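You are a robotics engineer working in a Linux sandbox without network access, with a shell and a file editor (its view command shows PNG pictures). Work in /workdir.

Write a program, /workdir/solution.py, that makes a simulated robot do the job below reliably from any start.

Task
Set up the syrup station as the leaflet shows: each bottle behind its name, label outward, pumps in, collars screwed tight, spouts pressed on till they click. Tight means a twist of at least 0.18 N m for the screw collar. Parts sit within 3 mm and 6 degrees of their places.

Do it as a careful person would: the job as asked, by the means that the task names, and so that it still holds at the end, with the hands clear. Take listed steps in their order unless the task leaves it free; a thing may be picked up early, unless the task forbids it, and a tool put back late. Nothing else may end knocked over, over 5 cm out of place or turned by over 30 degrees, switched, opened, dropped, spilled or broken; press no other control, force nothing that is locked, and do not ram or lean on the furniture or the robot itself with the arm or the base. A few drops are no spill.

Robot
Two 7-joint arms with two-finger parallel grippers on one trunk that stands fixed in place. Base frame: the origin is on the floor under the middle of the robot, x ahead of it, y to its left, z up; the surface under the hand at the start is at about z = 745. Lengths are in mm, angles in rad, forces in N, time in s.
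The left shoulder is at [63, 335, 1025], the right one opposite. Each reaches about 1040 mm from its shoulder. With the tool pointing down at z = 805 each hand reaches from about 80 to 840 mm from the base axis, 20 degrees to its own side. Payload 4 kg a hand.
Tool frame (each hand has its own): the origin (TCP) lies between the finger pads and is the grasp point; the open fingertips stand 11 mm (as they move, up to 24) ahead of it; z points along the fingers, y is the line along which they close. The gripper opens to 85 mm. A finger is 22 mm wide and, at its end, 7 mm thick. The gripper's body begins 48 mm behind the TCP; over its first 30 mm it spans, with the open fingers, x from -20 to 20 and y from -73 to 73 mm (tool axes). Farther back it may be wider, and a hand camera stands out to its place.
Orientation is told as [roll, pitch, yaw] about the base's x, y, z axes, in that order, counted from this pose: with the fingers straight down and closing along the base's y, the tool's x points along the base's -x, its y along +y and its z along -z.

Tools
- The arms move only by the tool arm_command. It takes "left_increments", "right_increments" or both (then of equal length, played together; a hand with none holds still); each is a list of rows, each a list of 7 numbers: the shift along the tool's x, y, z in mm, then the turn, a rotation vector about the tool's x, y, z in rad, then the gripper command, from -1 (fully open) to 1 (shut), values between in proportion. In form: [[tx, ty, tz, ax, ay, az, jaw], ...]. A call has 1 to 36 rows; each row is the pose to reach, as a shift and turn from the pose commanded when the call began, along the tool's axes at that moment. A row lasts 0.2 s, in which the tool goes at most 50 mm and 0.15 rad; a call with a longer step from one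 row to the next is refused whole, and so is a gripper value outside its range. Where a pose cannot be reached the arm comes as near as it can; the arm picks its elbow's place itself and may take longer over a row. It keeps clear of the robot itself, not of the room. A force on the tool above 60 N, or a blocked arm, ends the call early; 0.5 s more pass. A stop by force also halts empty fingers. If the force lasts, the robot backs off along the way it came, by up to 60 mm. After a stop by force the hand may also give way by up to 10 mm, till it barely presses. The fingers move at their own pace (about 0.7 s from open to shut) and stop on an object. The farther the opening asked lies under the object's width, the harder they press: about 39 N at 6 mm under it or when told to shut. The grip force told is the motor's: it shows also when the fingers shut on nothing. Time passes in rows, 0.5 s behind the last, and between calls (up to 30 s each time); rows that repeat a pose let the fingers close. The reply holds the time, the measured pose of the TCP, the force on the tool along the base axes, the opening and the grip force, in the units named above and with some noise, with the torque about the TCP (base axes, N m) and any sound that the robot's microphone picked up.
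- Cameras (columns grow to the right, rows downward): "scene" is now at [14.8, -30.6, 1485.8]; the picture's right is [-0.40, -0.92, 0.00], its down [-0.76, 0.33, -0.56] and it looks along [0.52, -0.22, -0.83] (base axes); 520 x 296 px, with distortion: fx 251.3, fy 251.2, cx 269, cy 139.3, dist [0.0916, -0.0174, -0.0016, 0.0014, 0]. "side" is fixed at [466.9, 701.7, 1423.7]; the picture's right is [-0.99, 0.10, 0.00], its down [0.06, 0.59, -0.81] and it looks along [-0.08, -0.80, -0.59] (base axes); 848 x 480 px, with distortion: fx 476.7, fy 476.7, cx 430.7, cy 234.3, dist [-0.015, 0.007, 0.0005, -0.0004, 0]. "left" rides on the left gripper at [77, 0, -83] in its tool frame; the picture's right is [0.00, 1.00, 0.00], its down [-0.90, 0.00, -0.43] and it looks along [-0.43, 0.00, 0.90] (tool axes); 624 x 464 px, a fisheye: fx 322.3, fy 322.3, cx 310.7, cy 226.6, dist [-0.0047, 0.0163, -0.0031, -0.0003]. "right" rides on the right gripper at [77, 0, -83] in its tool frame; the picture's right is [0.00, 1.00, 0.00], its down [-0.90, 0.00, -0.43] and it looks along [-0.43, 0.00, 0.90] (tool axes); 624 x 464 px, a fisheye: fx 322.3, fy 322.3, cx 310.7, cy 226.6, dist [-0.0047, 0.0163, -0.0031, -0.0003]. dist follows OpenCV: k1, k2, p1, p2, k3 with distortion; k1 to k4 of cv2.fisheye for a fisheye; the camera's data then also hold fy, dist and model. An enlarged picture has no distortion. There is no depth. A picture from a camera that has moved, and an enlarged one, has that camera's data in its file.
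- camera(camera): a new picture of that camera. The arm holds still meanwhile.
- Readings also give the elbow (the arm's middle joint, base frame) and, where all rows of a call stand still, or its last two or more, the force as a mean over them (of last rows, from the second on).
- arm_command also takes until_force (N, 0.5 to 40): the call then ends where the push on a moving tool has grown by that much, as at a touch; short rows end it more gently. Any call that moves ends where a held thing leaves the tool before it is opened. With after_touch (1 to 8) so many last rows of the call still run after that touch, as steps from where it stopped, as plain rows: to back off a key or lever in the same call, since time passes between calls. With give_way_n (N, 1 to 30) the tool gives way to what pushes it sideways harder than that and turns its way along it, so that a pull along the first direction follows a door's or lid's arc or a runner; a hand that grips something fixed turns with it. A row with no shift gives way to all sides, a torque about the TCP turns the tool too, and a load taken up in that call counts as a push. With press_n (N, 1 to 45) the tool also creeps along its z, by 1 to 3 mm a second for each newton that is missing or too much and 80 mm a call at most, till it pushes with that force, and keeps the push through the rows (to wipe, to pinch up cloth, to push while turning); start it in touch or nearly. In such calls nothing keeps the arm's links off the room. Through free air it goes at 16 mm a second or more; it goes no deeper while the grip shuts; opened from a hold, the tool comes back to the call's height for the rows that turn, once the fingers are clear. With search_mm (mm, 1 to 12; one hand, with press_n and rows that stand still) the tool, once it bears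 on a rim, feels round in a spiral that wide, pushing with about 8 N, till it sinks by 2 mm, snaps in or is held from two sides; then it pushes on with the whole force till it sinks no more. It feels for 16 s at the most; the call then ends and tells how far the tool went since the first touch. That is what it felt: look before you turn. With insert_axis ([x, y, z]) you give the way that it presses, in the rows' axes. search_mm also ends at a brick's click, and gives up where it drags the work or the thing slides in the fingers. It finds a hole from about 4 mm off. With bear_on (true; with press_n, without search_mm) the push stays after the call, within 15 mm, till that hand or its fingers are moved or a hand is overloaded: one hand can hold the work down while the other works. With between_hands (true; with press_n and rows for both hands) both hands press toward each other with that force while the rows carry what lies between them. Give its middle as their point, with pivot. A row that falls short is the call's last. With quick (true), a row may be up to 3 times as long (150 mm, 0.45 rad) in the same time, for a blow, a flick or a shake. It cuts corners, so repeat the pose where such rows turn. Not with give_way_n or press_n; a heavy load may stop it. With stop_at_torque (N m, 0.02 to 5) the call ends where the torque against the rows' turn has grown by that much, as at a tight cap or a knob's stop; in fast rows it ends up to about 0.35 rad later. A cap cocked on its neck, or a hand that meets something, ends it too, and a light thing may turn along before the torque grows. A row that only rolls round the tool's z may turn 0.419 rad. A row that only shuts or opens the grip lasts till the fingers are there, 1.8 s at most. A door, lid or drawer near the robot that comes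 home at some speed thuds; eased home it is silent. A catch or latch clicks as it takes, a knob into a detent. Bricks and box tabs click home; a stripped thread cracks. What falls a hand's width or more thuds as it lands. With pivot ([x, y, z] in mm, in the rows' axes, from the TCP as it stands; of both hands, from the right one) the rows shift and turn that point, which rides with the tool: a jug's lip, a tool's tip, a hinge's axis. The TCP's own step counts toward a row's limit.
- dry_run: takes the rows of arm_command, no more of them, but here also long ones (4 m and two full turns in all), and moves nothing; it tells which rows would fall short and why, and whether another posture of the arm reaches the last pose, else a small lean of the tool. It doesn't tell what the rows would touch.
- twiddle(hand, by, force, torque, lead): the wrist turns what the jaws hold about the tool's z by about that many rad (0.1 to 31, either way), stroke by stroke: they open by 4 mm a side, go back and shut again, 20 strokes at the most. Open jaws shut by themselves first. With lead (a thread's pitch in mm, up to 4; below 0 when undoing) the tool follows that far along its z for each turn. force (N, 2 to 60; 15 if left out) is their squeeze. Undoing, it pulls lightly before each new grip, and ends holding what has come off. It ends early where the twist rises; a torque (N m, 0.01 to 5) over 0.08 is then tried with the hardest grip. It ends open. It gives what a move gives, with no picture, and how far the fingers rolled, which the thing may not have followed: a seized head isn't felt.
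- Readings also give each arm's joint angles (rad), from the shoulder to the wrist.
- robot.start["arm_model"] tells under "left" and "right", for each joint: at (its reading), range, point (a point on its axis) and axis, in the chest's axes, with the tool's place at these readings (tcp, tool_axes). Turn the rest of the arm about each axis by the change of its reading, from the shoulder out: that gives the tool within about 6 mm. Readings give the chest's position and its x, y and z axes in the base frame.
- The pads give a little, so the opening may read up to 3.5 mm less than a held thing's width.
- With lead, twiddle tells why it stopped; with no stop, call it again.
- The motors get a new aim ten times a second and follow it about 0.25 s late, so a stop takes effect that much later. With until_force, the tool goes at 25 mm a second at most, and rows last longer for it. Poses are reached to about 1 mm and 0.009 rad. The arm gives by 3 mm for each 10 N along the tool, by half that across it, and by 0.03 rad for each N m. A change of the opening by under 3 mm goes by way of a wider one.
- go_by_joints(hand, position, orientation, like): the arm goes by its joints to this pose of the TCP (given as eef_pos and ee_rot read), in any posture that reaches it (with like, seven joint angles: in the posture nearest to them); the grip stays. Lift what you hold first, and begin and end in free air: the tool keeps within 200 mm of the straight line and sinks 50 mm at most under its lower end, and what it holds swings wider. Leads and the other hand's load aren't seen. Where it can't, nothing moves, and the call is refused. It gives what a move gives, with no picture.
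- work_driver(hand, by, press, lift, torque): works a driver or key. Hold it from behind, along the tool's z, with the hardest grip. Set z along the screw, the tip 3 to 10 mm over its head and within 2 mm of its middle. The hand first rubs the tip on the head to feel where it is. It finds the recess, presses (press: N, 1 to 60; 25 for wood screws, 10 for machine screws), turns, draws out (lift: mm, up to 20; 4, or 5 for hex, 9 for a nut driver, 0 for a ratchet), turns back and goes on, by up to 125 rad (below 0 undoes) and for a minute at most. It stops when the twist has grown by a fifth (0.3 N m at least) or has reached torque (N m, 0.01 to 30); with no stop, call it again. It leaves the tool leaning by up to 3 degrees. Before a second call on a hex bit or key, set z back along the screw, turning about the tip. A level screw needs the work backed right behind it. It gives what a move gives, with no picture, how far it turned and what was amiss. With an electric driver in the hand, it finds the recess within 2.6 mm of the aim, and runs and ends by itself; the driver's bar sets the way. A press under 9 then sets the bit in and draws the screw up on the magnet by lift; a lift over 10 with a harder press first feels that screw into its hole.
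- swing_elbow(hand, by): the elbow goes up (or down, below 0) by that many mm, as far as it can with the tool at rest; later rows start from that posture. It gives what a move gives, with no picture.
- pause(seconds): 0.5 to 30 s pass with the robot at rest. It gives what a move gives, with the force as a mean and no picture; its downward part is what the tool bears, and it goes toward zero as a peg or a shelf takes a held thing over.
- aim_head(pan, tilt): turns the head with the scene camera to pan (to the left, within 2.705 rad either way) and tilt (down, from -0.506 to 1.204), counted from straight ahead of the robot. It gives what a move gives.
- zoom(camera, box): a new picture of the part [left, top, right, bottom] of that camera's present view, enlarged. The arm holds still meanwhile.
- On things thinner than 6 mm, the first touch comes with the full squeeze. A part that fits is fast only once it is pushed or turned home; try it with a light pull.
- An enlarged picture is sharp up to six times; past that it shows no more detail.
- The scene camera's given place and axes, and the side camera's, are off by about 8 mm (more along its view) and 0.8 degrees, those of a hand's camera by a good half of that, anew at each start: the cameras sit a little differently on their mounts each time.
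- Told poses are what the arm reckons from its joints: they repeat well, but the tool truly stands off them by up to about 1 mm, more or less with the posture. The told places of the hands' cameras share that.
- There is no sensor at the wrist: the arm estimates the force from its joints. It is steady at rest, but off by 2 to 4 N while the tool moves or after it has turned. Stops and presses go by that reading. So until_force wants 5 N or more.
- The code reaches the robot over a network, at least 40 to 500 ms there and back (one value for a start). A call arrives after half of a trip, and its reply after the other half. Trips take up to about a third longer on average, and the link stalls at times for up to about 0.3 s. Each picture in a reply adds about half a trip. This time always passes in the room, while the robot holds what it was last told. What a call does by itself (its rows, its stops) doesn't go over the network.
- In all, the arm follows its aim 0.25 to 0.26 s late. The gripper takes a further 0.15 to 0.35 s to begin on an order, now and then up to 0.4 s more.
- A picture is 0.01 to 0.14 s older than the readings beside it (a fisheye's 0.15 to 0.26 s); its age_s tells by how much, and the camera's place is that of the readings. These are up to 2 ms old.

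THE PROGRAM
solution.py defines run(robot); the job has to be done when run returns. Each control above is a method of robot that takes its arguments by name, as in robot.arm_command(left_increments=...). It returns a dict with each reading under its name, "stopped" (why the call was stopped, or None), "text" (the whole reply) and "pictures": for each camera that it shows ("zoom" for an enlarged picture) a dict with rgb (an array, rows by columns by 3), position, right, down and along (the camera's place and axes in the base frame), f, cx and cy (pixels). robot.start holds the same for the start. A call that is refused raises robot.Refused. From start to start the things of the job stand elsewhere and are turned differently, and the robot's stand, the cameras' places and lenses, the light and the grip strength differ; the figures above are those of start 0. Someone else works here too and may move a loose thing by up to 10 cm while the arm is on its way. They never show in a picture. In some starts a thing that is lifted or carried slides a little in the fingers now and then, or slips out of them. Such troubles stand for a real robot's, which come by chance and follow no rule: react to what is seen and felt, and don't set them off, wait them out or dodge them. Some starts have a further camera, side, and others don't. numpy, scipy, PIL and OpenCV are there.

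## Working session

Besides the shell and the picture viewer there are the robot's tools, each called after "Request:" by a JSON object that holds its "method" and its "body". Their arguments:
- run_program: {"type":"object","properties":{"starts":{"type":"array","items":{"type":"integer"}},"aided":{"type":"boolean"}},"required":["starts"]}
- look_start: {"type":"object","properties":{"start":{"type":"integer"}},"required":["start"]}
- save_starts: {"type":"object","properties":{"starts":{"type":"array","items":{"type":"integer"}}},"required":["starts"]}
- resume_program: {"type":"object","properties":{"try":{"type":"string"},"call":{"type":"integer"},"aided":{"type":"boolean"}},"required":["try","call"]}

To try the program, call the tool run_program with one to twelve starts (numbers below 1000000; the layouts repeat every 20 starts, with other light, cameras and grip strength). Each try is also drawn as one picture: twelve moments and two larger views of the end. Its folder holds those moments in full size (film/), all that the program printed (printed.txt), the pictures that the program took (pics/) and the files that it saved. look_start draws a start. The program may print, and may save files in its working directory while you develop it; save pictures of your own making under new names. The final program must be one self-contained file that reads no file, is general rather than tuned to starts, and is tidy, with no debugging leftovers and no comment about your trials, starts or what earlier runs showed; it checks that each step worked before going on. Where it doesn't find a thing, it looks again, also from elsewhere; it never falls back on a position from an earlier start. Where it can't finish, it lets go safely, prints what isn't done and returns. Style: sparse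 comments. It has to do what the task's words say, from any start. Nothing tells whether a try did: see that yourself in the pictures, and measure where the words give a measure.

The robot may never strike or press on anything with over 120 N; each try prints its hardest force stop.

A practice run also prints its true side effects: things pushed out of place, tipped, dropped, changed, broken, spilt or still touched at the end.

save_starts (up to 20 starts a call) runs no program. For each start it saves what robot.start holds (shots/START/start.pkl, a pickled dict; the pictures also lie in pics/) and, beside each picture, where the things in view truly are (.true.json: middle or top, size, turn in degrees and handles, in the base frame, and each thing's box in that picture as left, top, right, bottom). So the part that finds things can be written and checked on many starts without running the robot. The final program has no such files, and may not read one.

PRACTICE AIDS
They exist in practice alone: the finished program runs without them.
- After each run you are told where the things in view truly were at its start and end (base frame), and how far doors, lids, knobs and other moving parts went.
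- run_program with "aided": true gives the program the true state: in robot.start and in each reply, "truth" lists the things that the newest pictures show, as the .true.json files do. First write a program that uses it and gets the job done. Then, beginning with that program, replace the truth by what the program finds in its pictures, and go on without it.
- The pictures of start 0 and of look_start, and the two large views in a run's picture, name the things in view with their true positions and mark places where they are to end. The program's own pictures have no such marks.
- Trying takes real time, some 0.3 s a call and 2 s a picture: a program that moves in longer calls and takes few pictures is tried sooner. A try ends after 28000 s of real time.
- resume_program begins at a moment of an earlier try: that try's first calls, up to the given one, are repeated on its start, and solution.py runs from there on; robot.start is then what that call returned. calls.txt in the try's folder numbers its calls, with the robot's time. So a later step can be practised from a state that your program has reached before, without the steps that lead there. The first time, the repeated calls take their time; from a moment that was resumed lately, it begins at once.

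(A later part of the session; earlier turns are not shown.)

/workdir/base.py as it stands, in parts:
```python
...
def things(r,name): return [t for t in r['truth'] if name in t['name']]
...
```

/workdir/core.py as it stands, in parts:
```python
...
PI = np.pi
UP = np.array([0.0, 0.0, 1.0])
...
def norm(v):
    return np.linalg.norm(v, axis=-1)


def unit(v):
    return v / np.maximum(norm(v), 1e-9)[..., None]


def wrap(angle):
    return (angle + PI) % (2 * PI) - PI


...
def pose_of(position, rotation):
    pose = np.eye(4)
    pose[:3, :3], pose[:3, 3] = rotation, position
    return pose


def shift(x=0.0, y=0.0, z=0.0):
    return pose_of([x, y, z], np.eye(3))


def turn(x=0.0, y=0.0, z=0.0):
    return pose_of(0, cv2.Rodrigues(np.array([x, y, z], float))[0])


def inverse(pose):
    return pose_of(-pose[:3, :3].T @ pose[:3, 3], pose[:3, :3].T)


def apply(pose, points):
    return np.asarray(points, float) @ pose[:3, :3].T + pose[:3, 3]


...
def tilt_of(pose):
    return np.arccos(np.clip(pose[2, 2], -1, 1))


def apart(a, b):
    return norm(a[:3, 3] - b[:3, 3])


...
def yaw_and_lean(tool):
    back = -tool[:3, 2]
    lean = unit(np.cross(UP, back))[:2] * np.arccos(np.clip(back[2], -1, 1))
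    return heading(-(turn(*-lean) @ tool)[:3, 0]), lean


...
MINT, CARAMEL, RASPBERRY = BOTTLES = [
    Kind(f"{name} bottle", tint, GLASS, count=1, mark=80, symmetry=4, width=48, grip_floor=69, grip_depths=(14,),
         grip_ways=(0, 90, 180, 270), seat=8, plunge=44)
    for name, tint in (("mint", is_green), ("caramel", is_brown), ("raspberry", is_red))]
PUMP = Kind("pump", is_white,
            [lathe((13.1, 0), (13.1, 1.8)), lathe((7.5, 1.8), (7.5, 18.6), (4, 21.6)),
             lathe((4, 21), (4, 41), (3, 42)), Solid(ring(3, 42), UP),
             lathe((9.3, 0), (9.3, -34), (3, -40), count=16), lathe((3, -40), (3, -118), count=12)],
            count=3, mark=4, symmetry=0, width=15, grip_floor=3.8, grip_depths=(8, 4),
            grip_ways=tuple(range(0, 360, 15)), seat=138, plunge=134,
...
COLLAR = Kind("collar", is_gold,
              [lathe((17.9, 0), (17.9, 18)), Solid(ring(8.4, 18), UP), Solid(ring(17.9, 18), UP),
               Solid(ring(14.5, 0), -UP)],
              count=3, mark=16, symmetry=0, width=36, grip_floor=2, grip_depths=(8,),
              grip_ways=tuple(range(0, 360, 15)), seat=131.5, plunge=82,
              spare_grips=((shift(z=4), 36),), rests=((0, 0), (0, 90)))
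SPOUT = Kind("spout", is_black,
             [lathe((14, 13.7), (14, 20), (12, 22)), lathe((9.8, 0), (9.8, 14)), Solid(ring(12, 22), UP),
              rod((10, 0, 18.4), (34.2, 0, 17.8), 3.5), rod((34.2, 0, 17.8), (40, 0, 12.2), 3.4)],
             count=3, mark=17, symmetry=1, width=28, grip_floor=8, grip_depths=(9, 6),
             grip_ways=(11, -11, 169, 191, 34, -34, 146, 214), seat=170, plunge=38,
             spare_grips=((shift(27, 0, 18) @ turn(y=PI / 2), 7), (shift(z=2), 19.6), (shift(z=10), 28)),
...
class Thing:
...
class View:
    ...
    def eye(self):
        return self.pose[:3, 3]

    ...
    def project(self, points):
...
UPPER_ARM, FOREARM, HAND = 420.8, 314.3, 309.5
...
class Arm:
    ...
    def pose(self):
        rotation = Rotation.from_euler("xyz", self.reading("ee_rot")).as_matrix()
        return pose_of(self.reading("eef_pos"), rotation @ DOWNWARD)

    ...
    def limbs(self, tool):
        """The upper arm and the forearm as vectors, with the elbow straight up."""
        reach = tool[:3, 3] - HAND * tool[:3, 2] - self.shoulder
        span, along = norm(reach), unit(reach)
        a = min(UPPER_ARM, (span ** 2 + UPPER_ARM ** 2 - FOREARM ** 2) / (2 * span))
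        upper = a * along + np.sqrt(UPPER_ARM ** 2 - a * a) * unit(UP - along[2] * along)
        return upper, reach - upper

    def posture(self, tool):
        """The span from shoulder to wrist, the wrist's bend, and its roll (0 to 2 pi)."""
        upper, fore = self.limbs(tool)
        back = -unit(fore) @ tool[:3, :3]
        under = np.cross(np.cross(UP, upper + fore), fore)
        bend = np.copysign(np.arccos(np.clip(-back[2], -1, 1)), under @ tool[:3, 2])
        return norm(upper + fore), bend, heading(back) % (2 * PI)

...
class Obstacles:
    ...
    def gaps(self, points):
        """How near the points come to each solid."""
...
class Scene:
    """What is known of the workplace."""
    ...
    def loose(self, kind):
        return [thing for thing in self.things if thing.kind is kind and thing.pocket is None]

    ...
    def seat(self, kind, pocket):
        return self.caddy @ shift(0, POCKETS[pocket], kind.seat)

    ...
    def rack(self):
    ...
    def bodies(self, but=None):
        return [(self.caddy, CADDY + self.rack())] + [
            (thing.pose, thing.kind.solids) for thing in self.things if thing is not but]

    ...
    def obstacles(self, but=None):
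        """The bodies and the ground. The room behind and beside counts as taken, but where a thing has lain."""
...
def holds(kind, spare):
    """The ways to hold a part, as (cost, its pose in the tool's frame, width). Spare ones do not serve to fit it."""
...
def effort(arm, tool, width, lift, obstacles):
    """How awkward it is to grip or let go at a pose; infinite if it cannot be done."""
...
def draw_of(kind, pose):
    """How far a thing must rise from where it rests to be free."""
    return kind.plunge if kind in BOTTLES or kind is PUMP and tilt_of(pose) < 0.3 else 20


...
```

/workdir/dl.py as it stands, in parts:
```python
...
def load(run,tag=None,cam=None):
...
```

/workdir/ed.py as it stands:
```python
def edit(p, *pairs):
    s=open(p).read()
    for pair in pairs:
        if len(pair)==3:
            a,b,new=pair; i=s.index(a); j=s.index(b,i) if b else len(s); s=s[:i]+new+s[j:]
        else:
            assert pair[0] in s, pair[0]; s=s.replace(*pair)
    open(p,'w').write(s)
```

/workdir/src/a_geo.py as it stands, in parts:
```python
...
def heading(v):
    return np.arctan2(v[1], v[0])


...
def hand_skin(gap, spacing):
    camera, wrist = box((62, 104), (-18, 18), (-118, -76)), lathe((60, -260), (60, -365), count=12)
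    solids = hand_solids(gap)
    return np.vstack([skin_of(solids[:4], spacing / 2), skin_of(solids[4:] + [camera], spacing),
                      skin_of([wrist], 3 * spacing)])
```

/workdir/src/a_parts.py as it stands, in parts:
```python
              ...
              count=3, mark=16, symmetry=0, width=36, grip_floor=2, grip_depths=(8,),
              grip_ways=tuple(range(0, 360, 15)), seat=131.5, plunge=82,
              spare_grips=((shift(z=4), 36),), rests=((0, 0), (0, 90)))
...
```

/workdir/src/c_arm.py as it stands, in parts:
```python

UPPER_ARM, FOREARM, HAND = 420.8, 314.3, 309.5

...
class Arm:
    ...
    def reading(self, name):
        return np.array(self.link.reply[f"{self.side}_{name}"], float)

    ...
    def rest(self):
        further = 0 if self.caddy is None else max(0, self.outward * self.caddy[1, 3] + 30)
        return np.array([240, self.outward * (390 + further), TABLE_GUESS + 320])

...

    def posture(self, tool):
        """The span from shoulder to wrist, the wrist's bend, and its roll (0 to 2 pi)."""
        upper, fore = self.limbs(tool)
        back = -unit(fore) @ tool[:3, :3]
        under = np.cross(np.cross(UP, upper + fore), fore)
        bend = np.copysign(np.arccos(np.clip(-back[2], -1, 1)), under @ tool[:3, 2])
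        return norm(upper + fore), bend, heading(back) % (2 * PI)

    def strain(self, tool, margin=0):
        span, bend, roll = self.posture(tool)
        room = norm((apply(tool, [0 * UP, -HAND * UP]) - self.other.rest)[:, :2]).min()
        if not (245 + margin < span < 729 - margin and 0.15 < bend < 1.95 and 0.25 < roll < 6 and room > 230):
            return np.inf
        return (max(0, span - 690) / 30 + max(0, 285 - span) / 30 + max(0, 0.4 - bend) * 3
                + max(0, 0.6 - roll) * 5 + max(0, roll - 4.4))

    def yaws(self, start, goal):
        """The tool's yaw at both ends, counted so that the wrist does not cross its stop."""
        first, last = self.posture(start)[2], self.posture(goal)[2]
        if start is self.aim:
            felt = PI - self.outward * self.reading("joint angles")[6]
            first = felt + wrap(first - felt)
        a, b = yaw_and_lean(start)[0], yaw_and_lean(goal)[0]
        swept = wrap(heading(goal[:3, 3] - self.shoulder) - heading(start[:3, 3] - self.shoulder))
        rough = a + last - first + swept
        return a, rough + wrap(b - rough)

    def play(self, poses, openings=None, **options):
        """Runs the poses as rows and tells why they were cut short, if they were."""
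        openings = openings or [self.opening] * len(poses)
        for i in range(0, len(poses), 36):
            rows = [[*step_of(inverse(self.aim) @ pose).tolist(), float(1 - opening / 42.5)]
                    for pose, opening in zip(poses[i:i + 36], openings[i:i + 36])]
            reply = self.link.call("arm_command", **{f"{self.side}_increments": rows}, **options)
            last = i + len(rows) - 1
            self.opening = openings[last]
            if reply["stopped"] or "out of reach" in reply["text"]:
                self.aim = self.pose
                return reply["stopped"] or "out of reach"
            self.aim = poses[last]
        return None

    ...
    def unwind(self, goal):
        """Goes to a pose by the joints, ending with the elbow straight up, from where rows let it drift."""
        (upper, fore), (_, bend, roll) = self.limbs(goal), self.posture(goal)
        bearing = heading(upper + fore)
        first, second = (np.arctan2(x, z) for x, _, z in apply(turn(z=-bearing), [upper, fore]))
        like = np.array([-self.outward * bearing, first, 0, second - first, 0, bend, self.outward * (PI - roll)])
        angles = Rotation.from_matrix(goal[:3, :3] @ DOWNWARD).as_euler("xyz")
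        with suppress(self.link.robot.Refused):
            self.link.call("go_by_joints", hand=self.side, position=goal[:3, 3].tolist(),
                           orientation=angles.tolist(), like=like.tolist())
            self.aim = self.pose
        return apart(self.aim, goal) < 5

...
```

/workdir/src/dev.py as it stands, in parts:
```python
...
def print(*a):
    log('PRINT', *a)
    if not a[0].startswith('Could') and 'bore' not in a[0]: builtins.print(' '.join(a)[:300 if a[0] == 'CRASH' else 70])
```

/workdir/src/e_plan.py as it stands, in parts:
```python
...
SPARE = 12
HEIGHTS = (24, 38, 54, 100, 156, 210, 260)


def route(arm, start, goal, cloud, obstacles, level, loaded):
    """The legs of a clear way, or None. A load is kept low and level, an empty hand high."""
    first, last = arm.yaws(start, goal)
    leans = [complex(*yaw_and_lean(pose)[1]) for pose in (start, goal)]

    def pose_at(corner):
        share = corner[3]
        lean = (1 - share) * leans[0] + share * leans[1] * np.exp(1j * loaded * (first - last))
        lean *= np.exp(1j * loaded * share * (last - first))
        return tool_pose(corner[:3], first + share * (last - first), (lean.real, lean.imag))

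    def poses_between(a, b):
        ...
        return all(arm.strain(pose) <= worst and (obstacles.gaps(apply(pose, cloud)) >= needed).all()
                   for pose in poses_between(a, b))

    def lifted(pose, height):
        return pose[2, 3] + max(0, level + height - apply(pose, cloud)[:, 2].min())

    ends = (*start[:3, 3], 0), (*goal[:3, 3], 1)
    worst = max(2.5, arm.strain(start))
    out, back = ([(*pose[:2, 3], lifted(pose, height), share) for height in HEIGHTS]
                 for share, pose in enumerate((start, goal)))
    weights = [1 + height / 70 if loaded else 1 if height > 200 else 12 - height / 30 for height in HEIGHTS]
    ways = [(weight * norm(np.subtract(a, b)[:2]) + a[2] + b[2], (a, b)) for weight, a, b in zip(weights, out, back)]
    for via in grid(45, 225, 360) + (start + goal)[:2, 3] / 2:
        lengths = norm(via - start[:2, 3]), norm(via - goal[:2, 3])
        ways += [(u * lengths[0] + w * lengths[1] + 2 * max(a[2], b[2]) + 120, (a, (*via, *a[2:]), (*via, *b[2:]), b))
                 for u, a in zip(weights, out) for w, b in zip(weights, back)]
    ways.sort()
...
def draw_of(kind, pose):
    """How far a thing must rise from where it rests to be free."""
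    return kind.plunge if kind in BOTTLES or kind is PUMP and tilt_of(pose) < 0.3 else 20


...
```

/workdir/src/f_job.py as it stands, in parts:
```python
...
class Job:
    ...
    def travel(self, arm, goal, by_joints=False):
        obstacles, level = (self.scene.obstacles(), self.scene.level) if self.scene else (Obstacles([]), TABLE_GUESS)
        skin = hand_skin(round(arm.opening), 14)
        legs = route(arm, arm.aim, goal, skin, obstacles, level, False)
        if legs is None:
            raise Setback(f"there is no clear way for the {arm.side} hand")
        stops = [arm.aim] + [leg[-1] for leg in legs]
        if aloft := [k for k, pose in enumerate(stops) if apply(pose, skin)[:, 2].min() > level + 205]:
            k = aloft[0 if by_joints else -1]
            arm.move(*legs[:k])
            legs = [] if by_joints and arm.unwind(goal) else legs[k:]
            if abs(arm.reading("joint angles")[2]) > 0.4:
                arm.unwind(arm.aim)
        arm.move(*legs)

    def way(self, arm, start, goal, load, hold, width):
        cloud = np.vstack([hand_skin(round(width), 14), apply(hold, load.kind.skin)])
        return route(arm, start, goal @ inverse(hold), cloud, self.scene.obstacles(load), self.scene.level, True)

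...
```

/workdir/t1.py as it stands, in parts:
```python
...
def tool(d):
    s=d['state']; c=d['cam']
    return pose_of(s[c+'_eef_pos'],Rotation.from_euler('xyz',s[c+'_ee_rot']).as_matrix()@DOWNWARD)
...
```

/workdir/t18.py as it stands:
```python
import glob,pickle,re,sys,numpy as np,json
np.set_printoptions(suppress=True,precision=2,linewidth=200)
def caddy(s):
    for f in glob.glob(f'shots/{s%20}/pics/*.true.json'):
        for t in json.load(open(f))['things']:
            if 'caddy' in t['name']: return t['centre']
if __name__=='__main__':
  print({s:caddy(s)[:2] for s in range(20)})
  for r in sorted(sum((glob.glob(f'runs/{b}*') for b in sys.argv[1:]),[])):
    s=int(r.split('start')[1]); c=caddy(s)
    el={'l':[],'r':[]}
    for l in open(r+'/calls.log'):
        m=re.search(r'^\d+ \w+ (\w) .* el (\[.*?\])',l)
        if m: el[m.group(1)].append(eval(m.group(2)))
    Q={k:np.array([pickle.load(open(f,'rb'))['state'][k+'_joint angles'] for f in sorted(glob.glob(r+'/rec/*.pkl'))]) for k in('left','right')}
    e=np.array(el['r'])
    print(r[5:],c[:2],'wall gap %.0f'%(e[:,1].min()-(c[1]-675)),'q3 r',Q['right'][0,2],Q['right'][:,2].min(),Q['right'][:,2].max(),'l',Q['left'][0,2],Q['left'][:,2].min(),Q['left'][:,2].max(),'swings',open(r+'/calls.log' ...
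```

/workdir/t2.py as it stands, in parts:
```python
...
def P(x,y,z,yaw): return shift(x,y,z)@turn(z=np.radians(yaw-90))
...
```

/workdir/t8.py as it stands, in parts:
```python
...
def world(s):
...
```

```bash
cd /workdir; cat > t25.py <<'E'
from t8 import *
def pickable(J,th,spare=True):
    ob=J.scene.obstacles(th); best=None
    H=sorted(holds(th.kind,spare),key=lambda h:th.pose[2,:3]@h[1][2,:3])
    for c,h,w in H:
        if -th.pose[2,:3]@h[2,:3]<np.cos(1.3): break
        for a in J.arms:
            e=PICK(a,th,h,w,ob)
            if e<np.inf: return a,h,w,np.degrees(np.arccos(min(1,-th.pose[2,:3]@h[2,:3])))
PICK=lambda a,th,h,w,ob: effort(a,th.pose@inverse(h),w,draw_of(th.kind,th.pose),ob)
def staged(s,kind):
    J=world(s); sc=J.scene
    for k,p in [(RASPBERRY,2),(MINT,1),(CARAMEL,0)]+[(k,p) for k in(PUMP,COLLAR)[:1+(kind is SPOUT)] for p in range(3)]:
        th=(sc.loose(k) or [sc.things.append(Thing(k,None)) or sc.things[-1]])[0]; th.pose=sc.seat(k,p); th.pocket=p
    return J,min(sc.loose(kind),key=lambda t:apart(t.pose,sc.caddy))
if __name__=='__main__':
  kind={'c':COLLAR,'s':SPOUT}[sys.argv[1]]
  for s in map(int,sys.argv[2:]):
    J,th=staged(s,kind); sc=J.scene; print('layout',s,sc.caddy[:2,3])
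    for x in range(-55,30,12):
        row=''
        for y in range(100,400,15):
            th.pose=sc.caddy@shift(x,y,0)
            if Obstacles(sc.bodies(th)).gaps(apply(th.pose,kind.skin)).min()<3: row+='    '; continue
            r=pickable(J,th); row+=' ## ' if r is None else '%s%-3.0f'%(r[0].side[0],r[3])
        print('%4d'%x,row)
E
(time python t25.py c 12 15) > /tmp/a.txt 2>&1 & python t25.py c 16 7 >/tmp/b.txt; wait; cat /tmp/a.txt /tmp/b.txt; python -c "
from t18 import caddy
print([(s,*map(int,caddy(s)[:2])) for s in range(20)])"
```

```text
layout 12 [525.  25.]
 -55                              ##  ##  ##  ##  ##  ##  ##                 r20 r0  
 -43                              ##  ##  ##  ##  ##  ##  ##                 r20 r0  
 -31                              ##  ## l40 l40 l40  ##  ##                 r20 r0  
 -19              ##              ## l40 l40 l40 l40 l40 l40             r30 r10 r0  
  -7              ##  ## l30 l30 l30 l30 l30 l30 l30 l30 l30 l30 l40 r30 r10 r0  r0  
   5              ## l10 l20 l20 l20 l20 l20 l30 l30  ##  ## l30 l30 r10 r10 r0  r0  
  17              ## l10 l10 r10 l10              ##                 r0  r0  r0  r0  
  29             l20 l0  r0  l0                                          r0  r0  r0  
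layout 15 [425.  75.]
 -55                              ##  ##  ##  ##  ##  ##  ##                 r20 r0  
 -43                              ##  ##  ##  ##  ##  ##  ##                 r20 r0  
 -31                              ## l40 l40 l40 l40 l40  ##                 r20 r0  
 -19              ##              ## l30 l30 r40 l40 l40  ##             r30 r10 r0  
  -7              ##  ## l30 l30 l30 l30 l30 l30 l30 l30 l30 l30  ##  ## r10 r0  r0  
   5              ## l10 l20 l20 l20 l20 l20 r30 r30 l30 l30 l30 r30 r10 r10 r0  r0  
  17              ## l10 l10 r10 l10             l10 l10 r10 r10 r20 r0  r0  r0  r0  
  29              ## l0  r0  l0                      l10 l0              r0  r0  r0  

real	1m25.643s
user	1m23.772s
sys	0m0.164s
layout 16 [625.  75.]
 -55                              ##  ##  ##  ##  ##  ##  ##                 r20 r0  
 -43                              ##  ##  ##  ##  ##  ##  ##                 r20 r0  
 -31                              ## l40 l40 l40 l40 l40  ##                 r20 r0  
 -19              ##             l40 l30 l30 l30 l30 l30 l40             r30 r10 r0  
  -7              ##  ## l30 l30 l30 l30 l30 l30 l30 l30 l30 l30 l30 r30 r10 r0  r0  
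   5              ## l10 l20 l20 l20 l20 l20 l20 l20 l20 l20 r20 r20 r10 r10 r0  r0  
  17              ## l10 l10 r10 l10             r10 r10 r10 r10 r10 r0  r0  r0  r0  
  29             l20 l0  l0  l0                       ##             r0  r0  r0  r0  
layout 7 [ 525. -125.]
 -55                              ##  ##  ##  ##  ##  ##  ##                 r20 r0  
 -43                              ##  ##  ##  ##  ##  ##  ##                 r20 r0  
 -31                              ##  ## l40 l50  ##  ##  ##                 r20 r0  
 -19              ##              ## l40 l40 l40 l40 l40 l40             r30 r10 r0  
  -7              ##  ## l30 l30 l30 l30 l30 l30 l40 l40 r30 l40 l40 r30 r10 r0  r0  
   5              ## r10 l30 l30 r30 r30 l30 l30 l30 r30 r30  ## l40 r10 r10 r0  r0  
  17              ## r10 r10 r10 r10              ##                 r0  r0  r0  r0  
  29             r20 r0  r0  r0                                          r0  r0  r0  
[(0, 475, -125), (1, 575, -125), (2, 475, 75), (3, 525, -75), (4, 575, -125), (5, 525, 75), (6, 525, -75), (7, 525, -125), (8, 575, 75), (9, 475, -75), (10, 525, 75), (11, 575, -125), (12, 525, 25), (13, 475, -75), (14, 525, -75), (15, 425, 75), (16, 625, 75), (17, 525, 25), (18, 575, 25), (19, 575, -125)]
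```

```bash
cd /workdir; cat > t26.py <<'E'
import glob,pickle,numpy as np
from t18 import caddy
for r in sorted(glob.glob('runs/0[12]*')):
    s=int(r.split('start')[1]); c=np.array(caddy(s)[:2]); seen=None; out=[]
    fs=sorted(glob.glob(r+'/rec/*.pkl'))
    if not fs or not fs[0].endswith('001.pkl'): continue
    known=[]
    for f in fs:
        T=pickle.load(open(f,'rb'))['truth'] or []
        n=int(f[-7:-4])
        for t in T:
            if t['centre'][2] in (766,768,822) and t['tilt']==0:
                p=np.array(t['centre'][:2])
                if not any(k[0]==t['name'] and np.linalg.norm(k[1]-p)<10 for k in known):
                    known.append((t['name'],p))
                    if n>30: out.append('%s%s'%(t['name'].split()[-1][0],(c-p).astype(int).tolist()))
    if out: print(r[5:],*out,end=' | ')
E
python t26.py
```

```text
011_start16 c[-7, 261] | 015_start10 c[24, 237] | 015_start12 c[66, 135] c[78, 115] | 015_start7 c[66, 136] c[78, 112] c[22, 166] | 016_start13 c[-9, 280] | 016_start25 c[67, 135] | 017_start44 b[99, -268] | 017_start48 b[116, -177] c[-17, 279] | 020_start52 c[94, 88] | 020_start58 c[91, 111] | 023_start55 s[109, 118] | 024_start114 s[118, 134] | 027_start132 c[-20, 202] | 027_start133 c[-5, 187] | 027_start136 c[68, 135] | 
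```

```bash
cd /workdir; cat > t27.py <<'E'
import t25
from t25 import *
import core
def mkstrain(q5max,room_w):
    def strain(self, tool, margin=0):
        upper, fore = self.limbs(tool)
        span, bend, roll = self.posture(tool); bend=abs(bend)
        side=unit(np.cross(UP, upper + fore)); under=unit(np.cross(side,fore)); q5=abs(np.arctan2(side@tool[:3,2],under@tool[:3,2]))
        room = norm((apply(tool, [0 * UP, -HAND * UP]) - self.other.rest)[:, :2])
        if not (245 + margin < span < 729 - margin and 0.15 < bend < 1.95 and 0.25 < roll < 6 and room[0] > 230 and room[1]>room_w and q5<q5max): return np.inf
        return (max(0, span - 690) / 30 + max(0, 285 - span) / 30 + max(0, 0.4 - bend) * 3 + max(0, 0.6 - roll) * 5 + max(0, roll - 4.4))
    return strain
kind={'c':COLLAR,'s':SPOUT}[sys.argv[1]]
cells=[(-50,250),(-43,220),(-43,280),(-31,205),(-31,225),(-31,295),(-20,202),(-20,298),(-7,150),(5,150),(17,150),(5,232),(5,305),(-7,315)]
for s in map(int,sys.argv[2:]):
    J,th=staged(s,kind); sc=J.scene; print('layout',s,sc.caddy[:2,3], cells if s==12 else '')
    for name,lift,q5,rw in (('now',20,PI/2,230),('lift',3,PI/2,230),('q5',20,2.3,230),('room',20,PI/2,150),('q5+room',20,2.3,150),('q5+lift',3,2.3,230),('all',3,2.3,150)):
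        Arm.strain=mkstrain(q5,rw); t25.PICK=lambda a,th,h,w,ob: effort(a,th.pose@inverse(h),w,lift,ob); row=''
        for x,y in cells:
            th.pose=sc.caddy@shift(x,y,0)
            r=pickable(J,th); row+=' ## ' if r is None else '%s%-3.0f'%(r[0].side[0],r[3])
        print('%8s'%name,row)
E
python t27.py c 12 15 > /tmp/a.txt 2>&1 & python t27.py c 0 1 >/tmp/b.txt; wait; cat /tmp/a.txt /tmp/b.txt
```

```text
layout 12 [525.  25.] [(-50, 250), (-43, 220), (-43, 280), (-31, 205), (-31, 225), (-31, 295), (-20, 202), (-20, 298), (-7, 150), (5, 150), (17, 150), (5, 232), (5, 305), (-7, 315)]
     now  ##  ##  ##  ##  ##  ##  ## l40  ##  ##  ## l20 l30 l30 
    lift  ##  ##  ##  ##  ##  ##  ## r40  ##  ##  ## l20 l20 l30 
      q5  ##  ##  ##  ##  ##  ##  ## l40  ##  ## r30 l20 r30 l30 
    room  ##  ##  ##  ## l40  ## l40 l40  ##  ##  ## l20 l20 l30 
 q5+room  ##  ##  ##  ## l40  ## l40 l40  ##  ## r30 l20 l20 l30 
 q5+lift  ##  ##  ##  ##  ##  ## r40 r40  ## r40 r30 l20 l20 l30 
     all  ##  ##  ##  ## l40  ## l40 r40  ## r40 r30 l20 l20 l30 
layout 15 [425.  75.] 
     now  ##  ##  ##  ## l40  ##  ##  ##  ##  ##  ## l20 l30 l30 
    lift  ##  ##  ##  ## l40  ##  ## r40  ##  ##  ## l20 l20 l30 
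      q5  ##  ##  ##  ## l40  ##  ## l40  ##  ##  ## l20 l30 l30 
    room  ##  ##  ##  ## l40  ## l40 l40  ##  ## l30 l20 l30 l30 
 q5+room  ##  ##  ##  ## l40  ## l40 l40  ##  ## l30 l20 l30 l30 
 q5+lift  ##  ##  ##  ## l40  ##  ## r40  ##  ##  ## l20 l20 l30 
     all  ##  ##  ##  ## l40  ## l40 r40  ##  ## l30 l20 l20 l30 
layout 0 [ 475. -125.] 
     now  ##  ##  ##  ##  ##  ##  ## l40  ##  ## r30 l30  ## l40 
    lift  ##  ##  ##  ##  ##  ##  ## l40  ## r40 r30 r20 r20 l40 
      q5  ##  ##  ##  ##  ##  ##  ## l40  ##  ## r30 l30 r30 r30 
    room  ##  ##  ##  ##  ##  ##  ## l40  ##  ## r30 l30  ## l40 
 q5+room  ##  ##  ##  ##  ##  ##  ## l40  ##  ## r30 l30 r30 r30 
 q5+lift  ##  ##  ##  ##  ##  ## r40 l40  ## r40 r30 r20 r20 r30 
     all  ##  ##  ##  ##  ##  ## r40 l40  ## r40 r30 r20 r20 r30 
layout 1 [ 575. -125.] 
     now  ##  ##  ##  ##  ##  ##  ##  ##  ##  ## r30 l40 r20  ## 
    lift  ##  ##  ##  ##  ##  ## r40  ##  ## r40 r30 r20 r20 r30 
      q5  ##  ##  ##  ##  ##  ## r40  ##  ##  ## r30 r30 r20 r30 
    room  ##  ##  ##  ##  ##  ##  ##  ##  ##  ## r30 l40 r20  ## 
 q5+room  ##  ##  ##  ##  ##  ## r40  ##  ##  ## r30 r30 r20 r30 
 q5+lift  ##  ##  ##  ##  ##  ## r40 r40  ## r40 r30 r20 r20 r30 
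     all  ##  ##  ##  ##  ##  ## r40 r40  ## r40 r30 r20 r20 r30 
```

```bash
cd /workdir; cat > t28.py <<'E'
from t25 import *
J,th=staged(12,COLLAR); sc=J.scene; th.pose=sc.caddy@shift(float(sys.argv[1]),float(sys.argv[2]),0); ob=sc.obstacles(th)
names=['caddy','top','postL','postR']+[t.kind.name[:4] for t in sc.things if t is not th for s in t.kind.solids if s.faces is None]+['board','table','sideL','sideR','rear','rear','rear']
for c,h,w in holds(COLLAR,True):
    tool=th.pose@inverse(h); sl=np.degrees(np.arccos(-tool[2,2].clip(-1,1)))
    if 35<sl<85 and abs(heading(tool[:3,2]))<0.01:
        out=[]
        for nm,p,g in [('at',tool,w+12),('b30',tool@shift(z=-30),w+12),('b80',tool@shift(z=-80),w+12),('lift',shift(z=20)@tool,w)]:
            G=ob.gaps(apply(p,hand_skin(g,8))); out+=[nm]+sorted({'%s%.0f'%(names[i],G[i]) for i in np.argsort(G)[:3] if G[i]<1})
        print(c,'%.0f'%sl,'cam','up' if tool[2,0]>0 else 'dn',*out,[np.round(a.posture(tool),1).tolist() for a in J.arms])
E
python t28.py -50 250; sed -n 100,177p src/a_geo.py | grep -n "def finger_reach" -A6
```

```text
0.0 40 cam up at top-1 b30 b80 lift [[637.0, 0.8, 4.8], [322.9, -0.6, 0.1]]
0.0 50 cam up at coll-2 b30 b80 lift [[620.5, 0.8, 5.1], [289.0, -1.0, 6.2]]
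0.0 60 cam up at board0 coll-7 b30 b80 lift [[612.5, 0.9, 5.4], [271.5, -1.4, 6.1]]
0.0 70 cam up at board-16 coll-9 table-4 b30 board-5 coll-5 spou-3 b80 spou-2 spou-3 lift coll-9 [[613.8, -1.1, 5.6], [274.3, -1.7, 6.0]]
0.0 80 cam up at board-30 coll-9 table-19 b30 board-26 coll-8 table-14 b80 board-17 spou-4 table-5 lift board-11 coll-7 spou-4 [[624.3, -1.2, 5.7], [297.0, -2.0, 5.9]]
0.0 80 cam dn at board-30 coll-9 table-38 b30 board-30 coll-8 table-39 b80 board-29 spou-2 table-39 lift board-30 coll-6 table-39 [[624.3, -1.2, 2.5], [297.0, -2.0, 2.8]]
0.0 70 cam dn at board-30 coll-7 table-38 b30 board-30 spou-5 table-29 b80 board-24 spou-3 table-12 lift board-29 spou-7 table-20 [[613.8, -1.1, 2.4], [274.3, -1.7, 2.9]]
0.0 60 cam dn at board-29 spou-5 table-17 b30 board-14 spou-3 table-2 b80 spou-1 spou0 lift board-9 spou-3 spou-4 [[612.5, 0.9, 2.3], [271.5, -1.4, 3.0]]
0.0 50 cam dn at board-6 spou-0 spou-3 b30 spou-0 spou-4 b80 lift top-1 [[620.5, 0.8, 2.0], [289.0, -1.0, 3.1]]
0.0 40 cam dn at top-4 b30 b80 lift top-5 [[637.0, 0.8, 1.7], [322.9, -0.6, 3.2]]
0.5 40 cam up at board-5 top-4 b30 b80 lift [[635.9, 0.8, 4.8], [320.7, -0.6, 0.0]]
0.5 50 cam up at board-6 coll-9 b30 b80 lift [[619.9, 0.8, 5.2], [287.7, -1.0, 6.2]]
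0.5 60 cam up at board-9 coll-8 b30 b80 lift coll-7 [[612.7, 0.9, 5.4], [271.9, -1.4, 6.1]]
0.5 70 cam up at board-25 coll-6 table-13 b30 board-15 spou-4 spou-7 b80 spou-2 spou-4 lift board-5 coll-8 [[614.9, -1.1, 5.6], [276.7, -1.7, 6.0]]
0.5 80 cam up at board-30 coll-8 table-28 b30 board-30 coll-9 table-23 b80 board-26 coll-6 table-14 lift board-20 coll-8 table-8 [[626.1, -1.2, 5.7], [300.9, -2.0, 5.9]]
0.5 80 cam dn at board-30 coll-9 table-39 b30 board-30 coll-8 table-39 b80 board-30 coll-6 table-39 lift board-30 coll-7 table-38 [[626.1, -1.2, 2.6], [300.9, -2.0, 2.8]]
0.5 70 cam dn at board-30 coll-8 table-39 b30 board-30 spou-4 table-39 b80 board-29 spou-1 table-22 lift board-30 spou-6 table-29 [[614.9, -1.1, 2.5], [276.7, -1.7, 2.9]]
0.5 60 cam dn at board-30 spou-6 table-27 b30 board-24 spou-3 table-12 b80 spou0 lift board-19 spou-6 table-7 [[612.7, 0.9, 2.3], [271.9, -1.4, 3.0]]
0.5 50 cam dn at board-15 spou-3 spou-4 b30 spou-1 spou-2 spou-5 b80 lift spou-3 top0 [[619.9, 0.8, 2.0], [287.7, -1.0, 3.1]]
0.5 40 cam dn at board-5 top0 b30 b80 lift top-4 [[635.9, 0.8, 1.7], [320.7, -0.6, 3.2]]
74:def finger_reach(gap):
75-    return np.sqrt(57.15 ** 2 - (gap / 2 - 5.5) ** 2) - 33.0
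76-
77-
78-@lru_cache
```

```bash
cd /workdir; python - <<'E'
import pickle,cv2,numpy as np,glob
from core import *
st=pickle.load(open('runs/027_start132/rec/state_240.st','rb'))
sc=Scene(*st['scene']); sc.rack_holes=st['holes']; print(st['holes'])
ims=[]
for n in (190,199):
    d=pickle.load(open('runs/027_start132/rec/%03d.pkl'%n,'rb')); p=dict(d['pic']); im=cv2.imdecode(p['rgb'],1); p['rgb']=im[:,:,::-1]
    v=View(p,st['arms'][d['cam']=='right'][0]); k=3 if n==190 else 2
    big=cv2.resize(cv2.convertScaleAbs(im,alpha=2),None,fx=k,fy=k,interpolation=cv2.INTER_CUBIC)
    allp=[]
    for s in sc.rack():
        c=s.corners; px=(v.project(apply(sc.caddy,c))+.5)*k-.5; allp+=list(px)
        for i in range(8):
            for j in range(i):
                if (c[i]!=c[j]).sum()==1: cv2.line(big,tuple(px[i].astype(int)),tuple(px[j].astype(int)),(0,0,255),1)
    lo=np.maximum(np.min(allp,0)-40,0).astype(int); hi=(np.max(allp,0)+40).astype(int)
    crop=big[lo[1]:hi[1],lo[0]:hi[0]]; ims.append(cv2.resize(crop,(int(crop.shape[1]*520/crop.shape[0]),520)))
cv2.imwrite('v/rack.png',np.hstack(ims))
E
```

```text
[array([-50.58013488, 196.05658036]), array([-50.74512109, 305.09223393]), array([-50.74995582, 249.73180788])]
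```

View /workdir/v/rack.png

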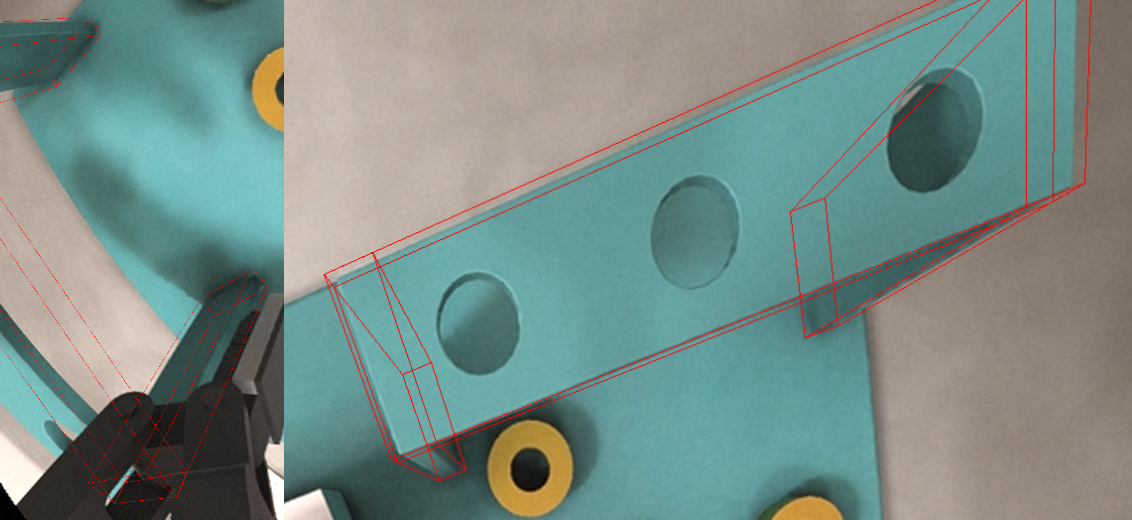

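```bash
cd /workdir; python - <<'E'
from ed import edit
edit('t25.py',("    return J,min(sc.loose(kind),key=lambda t:apart(t.pose,sc.caddy))","""    L=sorted(sc.loose(kind),key=lambda t:apart(t.pose,sc.caddy))
    for p,t in enumerate(L[1:]): t.pose=sc.seat(kind,p); t.pocket=p
    return J,L[0]"""))
E
python t27.py c 12 15 > /tmp/a.txt 2>&1 & python t27.py c 0 1 >/tmp/b.txt; wait; cat /tmp/a.txt /tmp/b.txt
```

```text
layout 12 [525.  25.] [(-50, 250), (-43, 220), (-43, 280), (-31, 205), (-31, 225), (-31, 295), (-20, 202), (-20, 298), (-7, 150), (5, 150), (17, 150), (5, 232), (5, 305), (-7, 315)]
     now  ##  ##  ##  ##  ## r50  ## l40  ##  ##  ## l20 l30 l30 
    lift  ##  ##  ##  ##  ## r50  ## r40  ##  ##  ## l20 r20 l30 
      q5 l50  ## l50  ##  ## r50  ## l40  ##  ## r30 l20 r30 l30 
    room l50  ## l50  ## l40 r50 l40 l40  ##  ##  ## l20 l20 l30 
 q5+room l50  ## l50  ## l40 r50 l40 l40  ##  ## r30 l20 l20 l30 
 q5+lift l50  ## l50  ##  ## r50 r40 r40  ## r40 r30 l20 r20 l30 
     all l50  ## l50  ## l40 r50 l40 r40  ## r40 r30 l20 r20 l30 
layout 15 [425.  75.] 
     now  ##  ##  ##  ## l40  ##  ##  ##  ##  ##  ## l20 l30 l30 
    lift  ##  ##  ##  ## l40  ##  ## r40  ##  ##  ## l20 l20 l30 
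      q5 l50  ## l50  ## l40 l50  ## l40  ##  ##  ## l20 l30 l30 
    room l50 l50  ##  ## l40  ## l40 l40  ##  ## l30 l20 l30 l30 
 q5+room l50 l50 l50  ## l40 l50 l40 l40  ##  ## l30 l20 l30 l30 
 q5+lift l50  ## l50  ## l40 l50  ## r40  ##  ##  ## l20 l20 l30 
     all l50 l50 l50  ## l40 l50 l40 r40  ##  ## l30 l20 l20 l30 
layout 0 [ 475. -125.] 
     now l50  ## l50  ##  ## l50  ## l40  ##  ## r30 r30 r30 l40 
    lift l50  ## l50  ##  ## l50  ## l40  ## r40 r30 l20 r20 l40 
      q5 l50  ## l50  ##  ## l50  ## l40  ##  ## r30 r30 r30 r30 
    room l50  ## l50  ## l50 l50  ## l40  ##  ## r30 r30 r30 l40 
 q5+room l50  ## l50  ## l50 l50  ## l40  ##  ## r30 r30 r30 r30 
 q5+lift l50  ## l50  ##  ## l50 r40 l40  ## r40 r30 l20 r20 r30 
     all l50  ## l50  ## l50 l50 r40 l40  ## r40 r30 l20 r20 r30 
layout 1 [ 575. -125.] 
     now  ##  ## l50  ##  ## l50  ## l50  ## r50 r30 r30 r20 l50 
    lift  ##  ## l50  ##  ## l50 r40 l50  ## r40 r30 r20 r20 r30 
      q5  ##  ## l50 r50  ## l50 r40 l50  ## r50 r30 r30 r20 r30 
    room  ##  ## l50  ##  ## l50  ## l50  ## r50 r30 r30 r20 l50 
 q5+room  ##  ## l50 r50  ## l50 r40 l50  ## r50 r30 r30 r20 r30 
 q5+lift  ##  ## l50 r50  ## l50 r40 r40  ## r40 r30 r20 r20 r30 
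     all  ##  ## l50 r50  ## l50 r40 r40  ## r40 r30 r20 r20 r30 
```

```bash
cd /workdir; cat > t27.py <<'E'
import t25
from t25 import *
import core
def mkstrain(q5max,room_w,up):
    def strain(self, tool, margin=0):
        upper, fore = self.limbs(tool)
        span, bend, roll = self.posture(tool); bend=abs(bend)
        side=unit(np.cross(UP, upper + fore)); under=unit(np.cross(side,fore)); q5=abs(np.arctan2(side@tool[:3,2],under@tool[:3,2]))
        d=apply(tool, [0 * UP, -HAND * UP]) - self.other.rest-up*UP; d[:,2]=np.minimum(d[:,2],0); room=norm(d)
        if not (245 + margin < span < 729 - margin and 0.15 < bend < 1.95 and 0.25 < roll < 6 and room[0] > 230 and room[1]>room_w and q5<q5max): return np.inf
        return (max(0, span - 690) / 30 + max(0, 285 - span) / 30 + max(0, 0.4 - bend) * 3 + max(0, 0.6 - roll) * 5 + max(0, roll - 4.4))
    return strain
kind={'c':COLLAR,'s':SPOUT}[sys.argv[1]]
cells=[(-50,250),(-43,220),(-43,280),(-31,205),(-31,225),(-31,295),(-20,202),(-20,298),(-7,150),(5,150),(17,150),(5,232),(5,305),(-7,315)]
for s in map(int,sys.argv[2:]):
    J,th=staged(s,kind); sc=J.scene; print('layout',s,sc.caddy[:2,3], cells if s==12 else '')
    for name,lift,q5,rw,up,spare,fine in (('3d',8,PI/2,175,70,12,15),('noroom',8,PI/2,0,0,12,15),('3d sp6',8,PI/2,175,70,6,15),('3d fine',8,PI/2,175,70,12,5),('3d both',8,PI/2,175,70,6,5),('q5 1.9',8,1.9,175,70,12,15),('q5 sp6',8,1.9,175,70,6,15)):
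        core.SPARE=spare; COLLAR.grip_ways=tuple(range(0,360,fine)); holds.cache_clear()
        Arm.strain=mkstrain(q5,rw,up); t25.PICK=lambda a,th,h,w,ob: effort(a,th.pose@inverse(h),w,lift,ob); row=''
        for x,y in cells:
            th.pose=sc.caddy@shift(x,y,0)
            r=pickable(J,th); row+=' ## ' if r is None else '%s%-3.0f'%(r[0].side[0],r[3])
        print('%8s'%name,row)
E
python t27.py c 12 15 > /tmp/a.txt 2>&1 & python t27.py c 0 1 >/tmp/b.txt; wait; cat /tmp/a.txt /tmp/b.txt
```

```text
layout 12 [525.  25.] [(-50, 250), (-43, 220), (-43, 280), (-31, 205), (-31, 225), (-31, 295), (-20, 202), (-20, 298), (-7, 150), (5, 150), (17, 150), (5, 232), (5, 305), (-7, 315)]
      3d l50  ## l50  ## l40 r50  ## r40  ##  ##  ## l20 l20 l30 
  noroom l50 l50 l50 l50 l40 r50 l40 r40  ##  ##  ## l20 l20 l30 
  3d sp6 l50  ## l50  ## l40 r50  ## r40  ##  ##  ## l20 l20 l30 
 3d fine l50 l50 l50  ## l40 r50  ## r40  ##  ## l20 l20 l20 l30 
 3d both l50 l50 l50  ## l40 r50  ## r40  ## l30 l20 l20 l20 l30 
  q5 1.9 l50  ## l50  ## l40 r50  ## r40  ##  ## r30 l20 l20 l30 
  q5 sp6 l50  ## l50  ## l40 r50  ## r40  ##  ## r30 l20 l20 l30 
layout 15 [425.  75.] 
      3d l50 l50  ##  ## l40  ## l40 r40  ##  ##  ## l20 l20 l30 
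  noroom l50 l50  ## l50 l40  ## l40 r40  ## l40 l30 l20 l20 l30 
  3d sp6 l50 l50  ##  ## l40  ## l40 r40  ##  ##  ## l20 l20 l30 
 3d fine l50 l50 l50  ## l40  ## l40 r40  ##  ## l20 l20 l20 l30 
 3d both l50 l50 l50  ## l40  ## l40 r40  ##  ## l20 l20 l20 l30 
  q5 1.9 l50 l50 l50  ## l40  ## l40 r40  ##  ##  ## l20 l20 l30 
  q5 sp6 l50 l50 l50  ## l40  ## l40 r40  ##  ##  ## l20 l20 l30 
layout 0 [ 475. -125.] 
      3d l50  ## l50  ## l50 l50  ## l40  ## r40 r30 l20 r20 l40 
  noroom l50  ## l50  ## l50 l50  ## l40  ## r40 r30 l20 r20 l40 
  3d sp6 l50  ## l50  ## l50 l50  ## l40  ## r40 r30 l20 r20 l40 
 3d fine l50  ## l50  ## l40 l50  ## l40  ## r30 r20 l20 r20 l40 
 3d both l50  ## l50  ## l40 l50  ## l40  ## r30 r20 l20 r20 l40 
  q5 1.9 l50  ## l50  ## l50 l50 r40 l40  ## r40 r30 l20 r20 l40 
  q5 sp6 l50  ## l50  ## l50 l50 r40 l40  ## r40 r30 l20 r20 l40 
layout 1 [ 575. -125.] 
      3d  ##  ## l50  ##  ## l50 r40 l50  ## r40 r30 r20 r20 r30 
  noroom  ##  ## l50  ##  ## l50 r40 l50  ## r40 r30 r20 r20 r30 
  3d sp6  ##  ## l50  ##  ## l50 r40 l50  ## r40 r30 r20 r20 r30 
 3d fine  ##  ## l50 r50 l50 l50 r40 l50  ## r30 r20 r20 r20 r30 
 3d both  ##  ## l50 r50 l50 l50 r40 l50  ## r30 r20 r20 r20 r30 
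  q5 1.9  ##  ## l50 r50  ## l50 r40 r40  ## r40 r30 r20 r20 r30 
  q5 sp6  ##  ## l50 r50  ## l50 r40 r40  ## r40 r30 r20 r20 r30 
```

```bash
cd /workdir; cp -r src v/src_027; python - <<'E'
from ed import edit
edit('src/c_arm.py',
("TABLE_GUESS + 320])","TABLE_GUESS + 390])"),
("    def posture(self, tool):","    def play(",'''    def posture(self, tool):
        """The span from shoulder to wrist, and the wrist's bend, roll (0 to 2 pi) and twist."""
        upper, fore = self.limbs(tool)
        back, side = -unit(fore) @ tool[:3, :3], unit(np.cross(UP, upper + fore))
        twist = heading([np.cross(side, unit(fore)), side] @ tool[:3, 2])
        return norm(upper + fore), np.arccos(np.clip(-back[2], -1, 1)), heading(back) % (2 * PI), twist

    def strain(self, tool, margin=0):
        span, bend, roll, twist = self.posture(tool)
        outwards = max(0, abs(twist) - PI / 2)
        bend -= 0.3 * outwards
        room = norm(np.minimum(apply(tool, [0 * UP, -HAND * UP]) - self.other.rest, [np.inf, np.inf, 0]))
        if not (245 + margin < span < 729 - margin and 0.15 < bend < 1.95 and 0.25 < roll < 6 and outwards < 0.85
                and (room > (230, 175)).all()):
            return np.inf
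        return (max(0, span - 690) / 30 + max(0, 285 - span) / 30 + max(0, 0.4 - bend) * 3
                + max(0, 0.6 - roll) * 5 + max(0, roll - 4.4) + min(2 * outwards, 0.6))

    def yaws(self, start, goal):
        """The tool's yaw at both ends, counted so that the wrist does not cross its stop."""
        (*_, first, twist), (*_, last, last_twist) = self.posture(start), self.posture(goal)
        if start is self.aim and (joints := self.reading("joint angles"))[5] > 0:
            felt = PI - self.outward * joints[6]
            first = felt + wrap(first - felt)
        a, b = yaw_and_lean(start)[0], yaw_and_lean(goal)[0]
        swept = wrap(heading(goal[:3, 3] - self.shoulder) - heading(start[:3, 3] - self.shoulder))
        rough = a + last - first + swept + TW * (last_twist - twist)
        return a, rough + wrap(b - rough)

'''),
("(upper, fore), (_, bend, roll) =","(upper, fore), (_, bend, roll, twist) ="),
("like = np.array([-self.outward * bearing, first, 0, second - first, 0, bend, self.outward * (PI - roll)])",
 "like = np.array([-bearing, first, 0, second - first, TW5 * twist, bend, PI - roll])\n        like[::2] *= self.outward"),
("UPPER_ARM, FOREARM, HAND =","TW, TW5 = 0, 0\nUPPER_ARM, FOREARM, HAND ="))
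edit('src/e_plan.py',
("HEIGHTS = (24,","HEIGHTS = (8, 24,"),
("def route(arm, start, goal, cloud, obstacles, level, loaded):","def route(arm, start, goal, cloud, obstacles, level, load=None):"),
("    first, last = arm.yaws(start, goal)\n","    loaded, heights = load is not None, HEIGHTS if load is COLLAR else HEIGHTS[1:]\n    first, last = arm.yaws(start, goal)\n"),
("for height in HEIGHTS]","for height in heights]"),
("    return kind.plunge if kind in BOTTLES or kind is PUMP and tilt_of(pose) < 0.3 else 20\n",
 "    if kind in BOTTLES or kind is PUMP and tilt_of(pose) < 0.3:\n        return kind.plunge\n    return HEIGHTS[0] if kind is COLLAR else 20\n"))
edit('src/f_job.py',("skin, obstacles, level, False)","skin, obstacles, level)"),("self.scene.level, True)","self.scene.level, load.kind)"))
edit('src/a_parts.py',("grip_ways=tuple(range(0, 360, 15)), seat=131.5","grip_ways=tuple(range(0, 360, 5)), seat=131.5"))
E
./mk dev; cat > t29.py <<'E'
from t8 import *
import pickle
M=pickle.load(open('shots/0/start.pkl','rb'))['arm_model']
def fk(side,q):
    m=M[side]; T=np.eye(4)
    for p,a,d in zip(m['point'],m['axis'],np.array(q)-m['at']): T=T@shift(*p)@turn(*np.array(a)*d)@shift(*-np.array(p))
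    return shift(0,0,1024.7)@T@pose_of(m['tcp'],np.array(m['tool_axes']).T)
if __name__=='__main__':
  J=world(12)
  for a in J.arms:
    for q5 in (0,1,2):
        T=fk(a.side,[.4,.4,0,2.0,q5,.7,.5]); P=a.posture(T); print(a.side,q5,np.round(P,2),'yaw-roll-bearing %.2f'%wrap(yaw_and_lean(T)[0]-P[2]-heading(T[:3,3]-a.shoulder)))
E
python t29.py
```

```text
1663 core.py
left 0 [406.46   0.7    2.66   0.  ] yaw-roll-bearing -0.00
left 1 [406.18   0.71   2.66   1.  ] yaw-roll-bearing -1.13
left 2 [406.09   0.71   2.64   1.98] yaw-roll-bearing -2.01
right 0 [406.4    0.7    3.62  -0.  ] yaw-roll-bearing 0.00
right 1 [406.05   0.71   3.63  -1.  ] yaw-roll-bearing 1.13
right 2 [406.04   0.71   3.64  -1.99] yaw-roll-bearing 2.01
```

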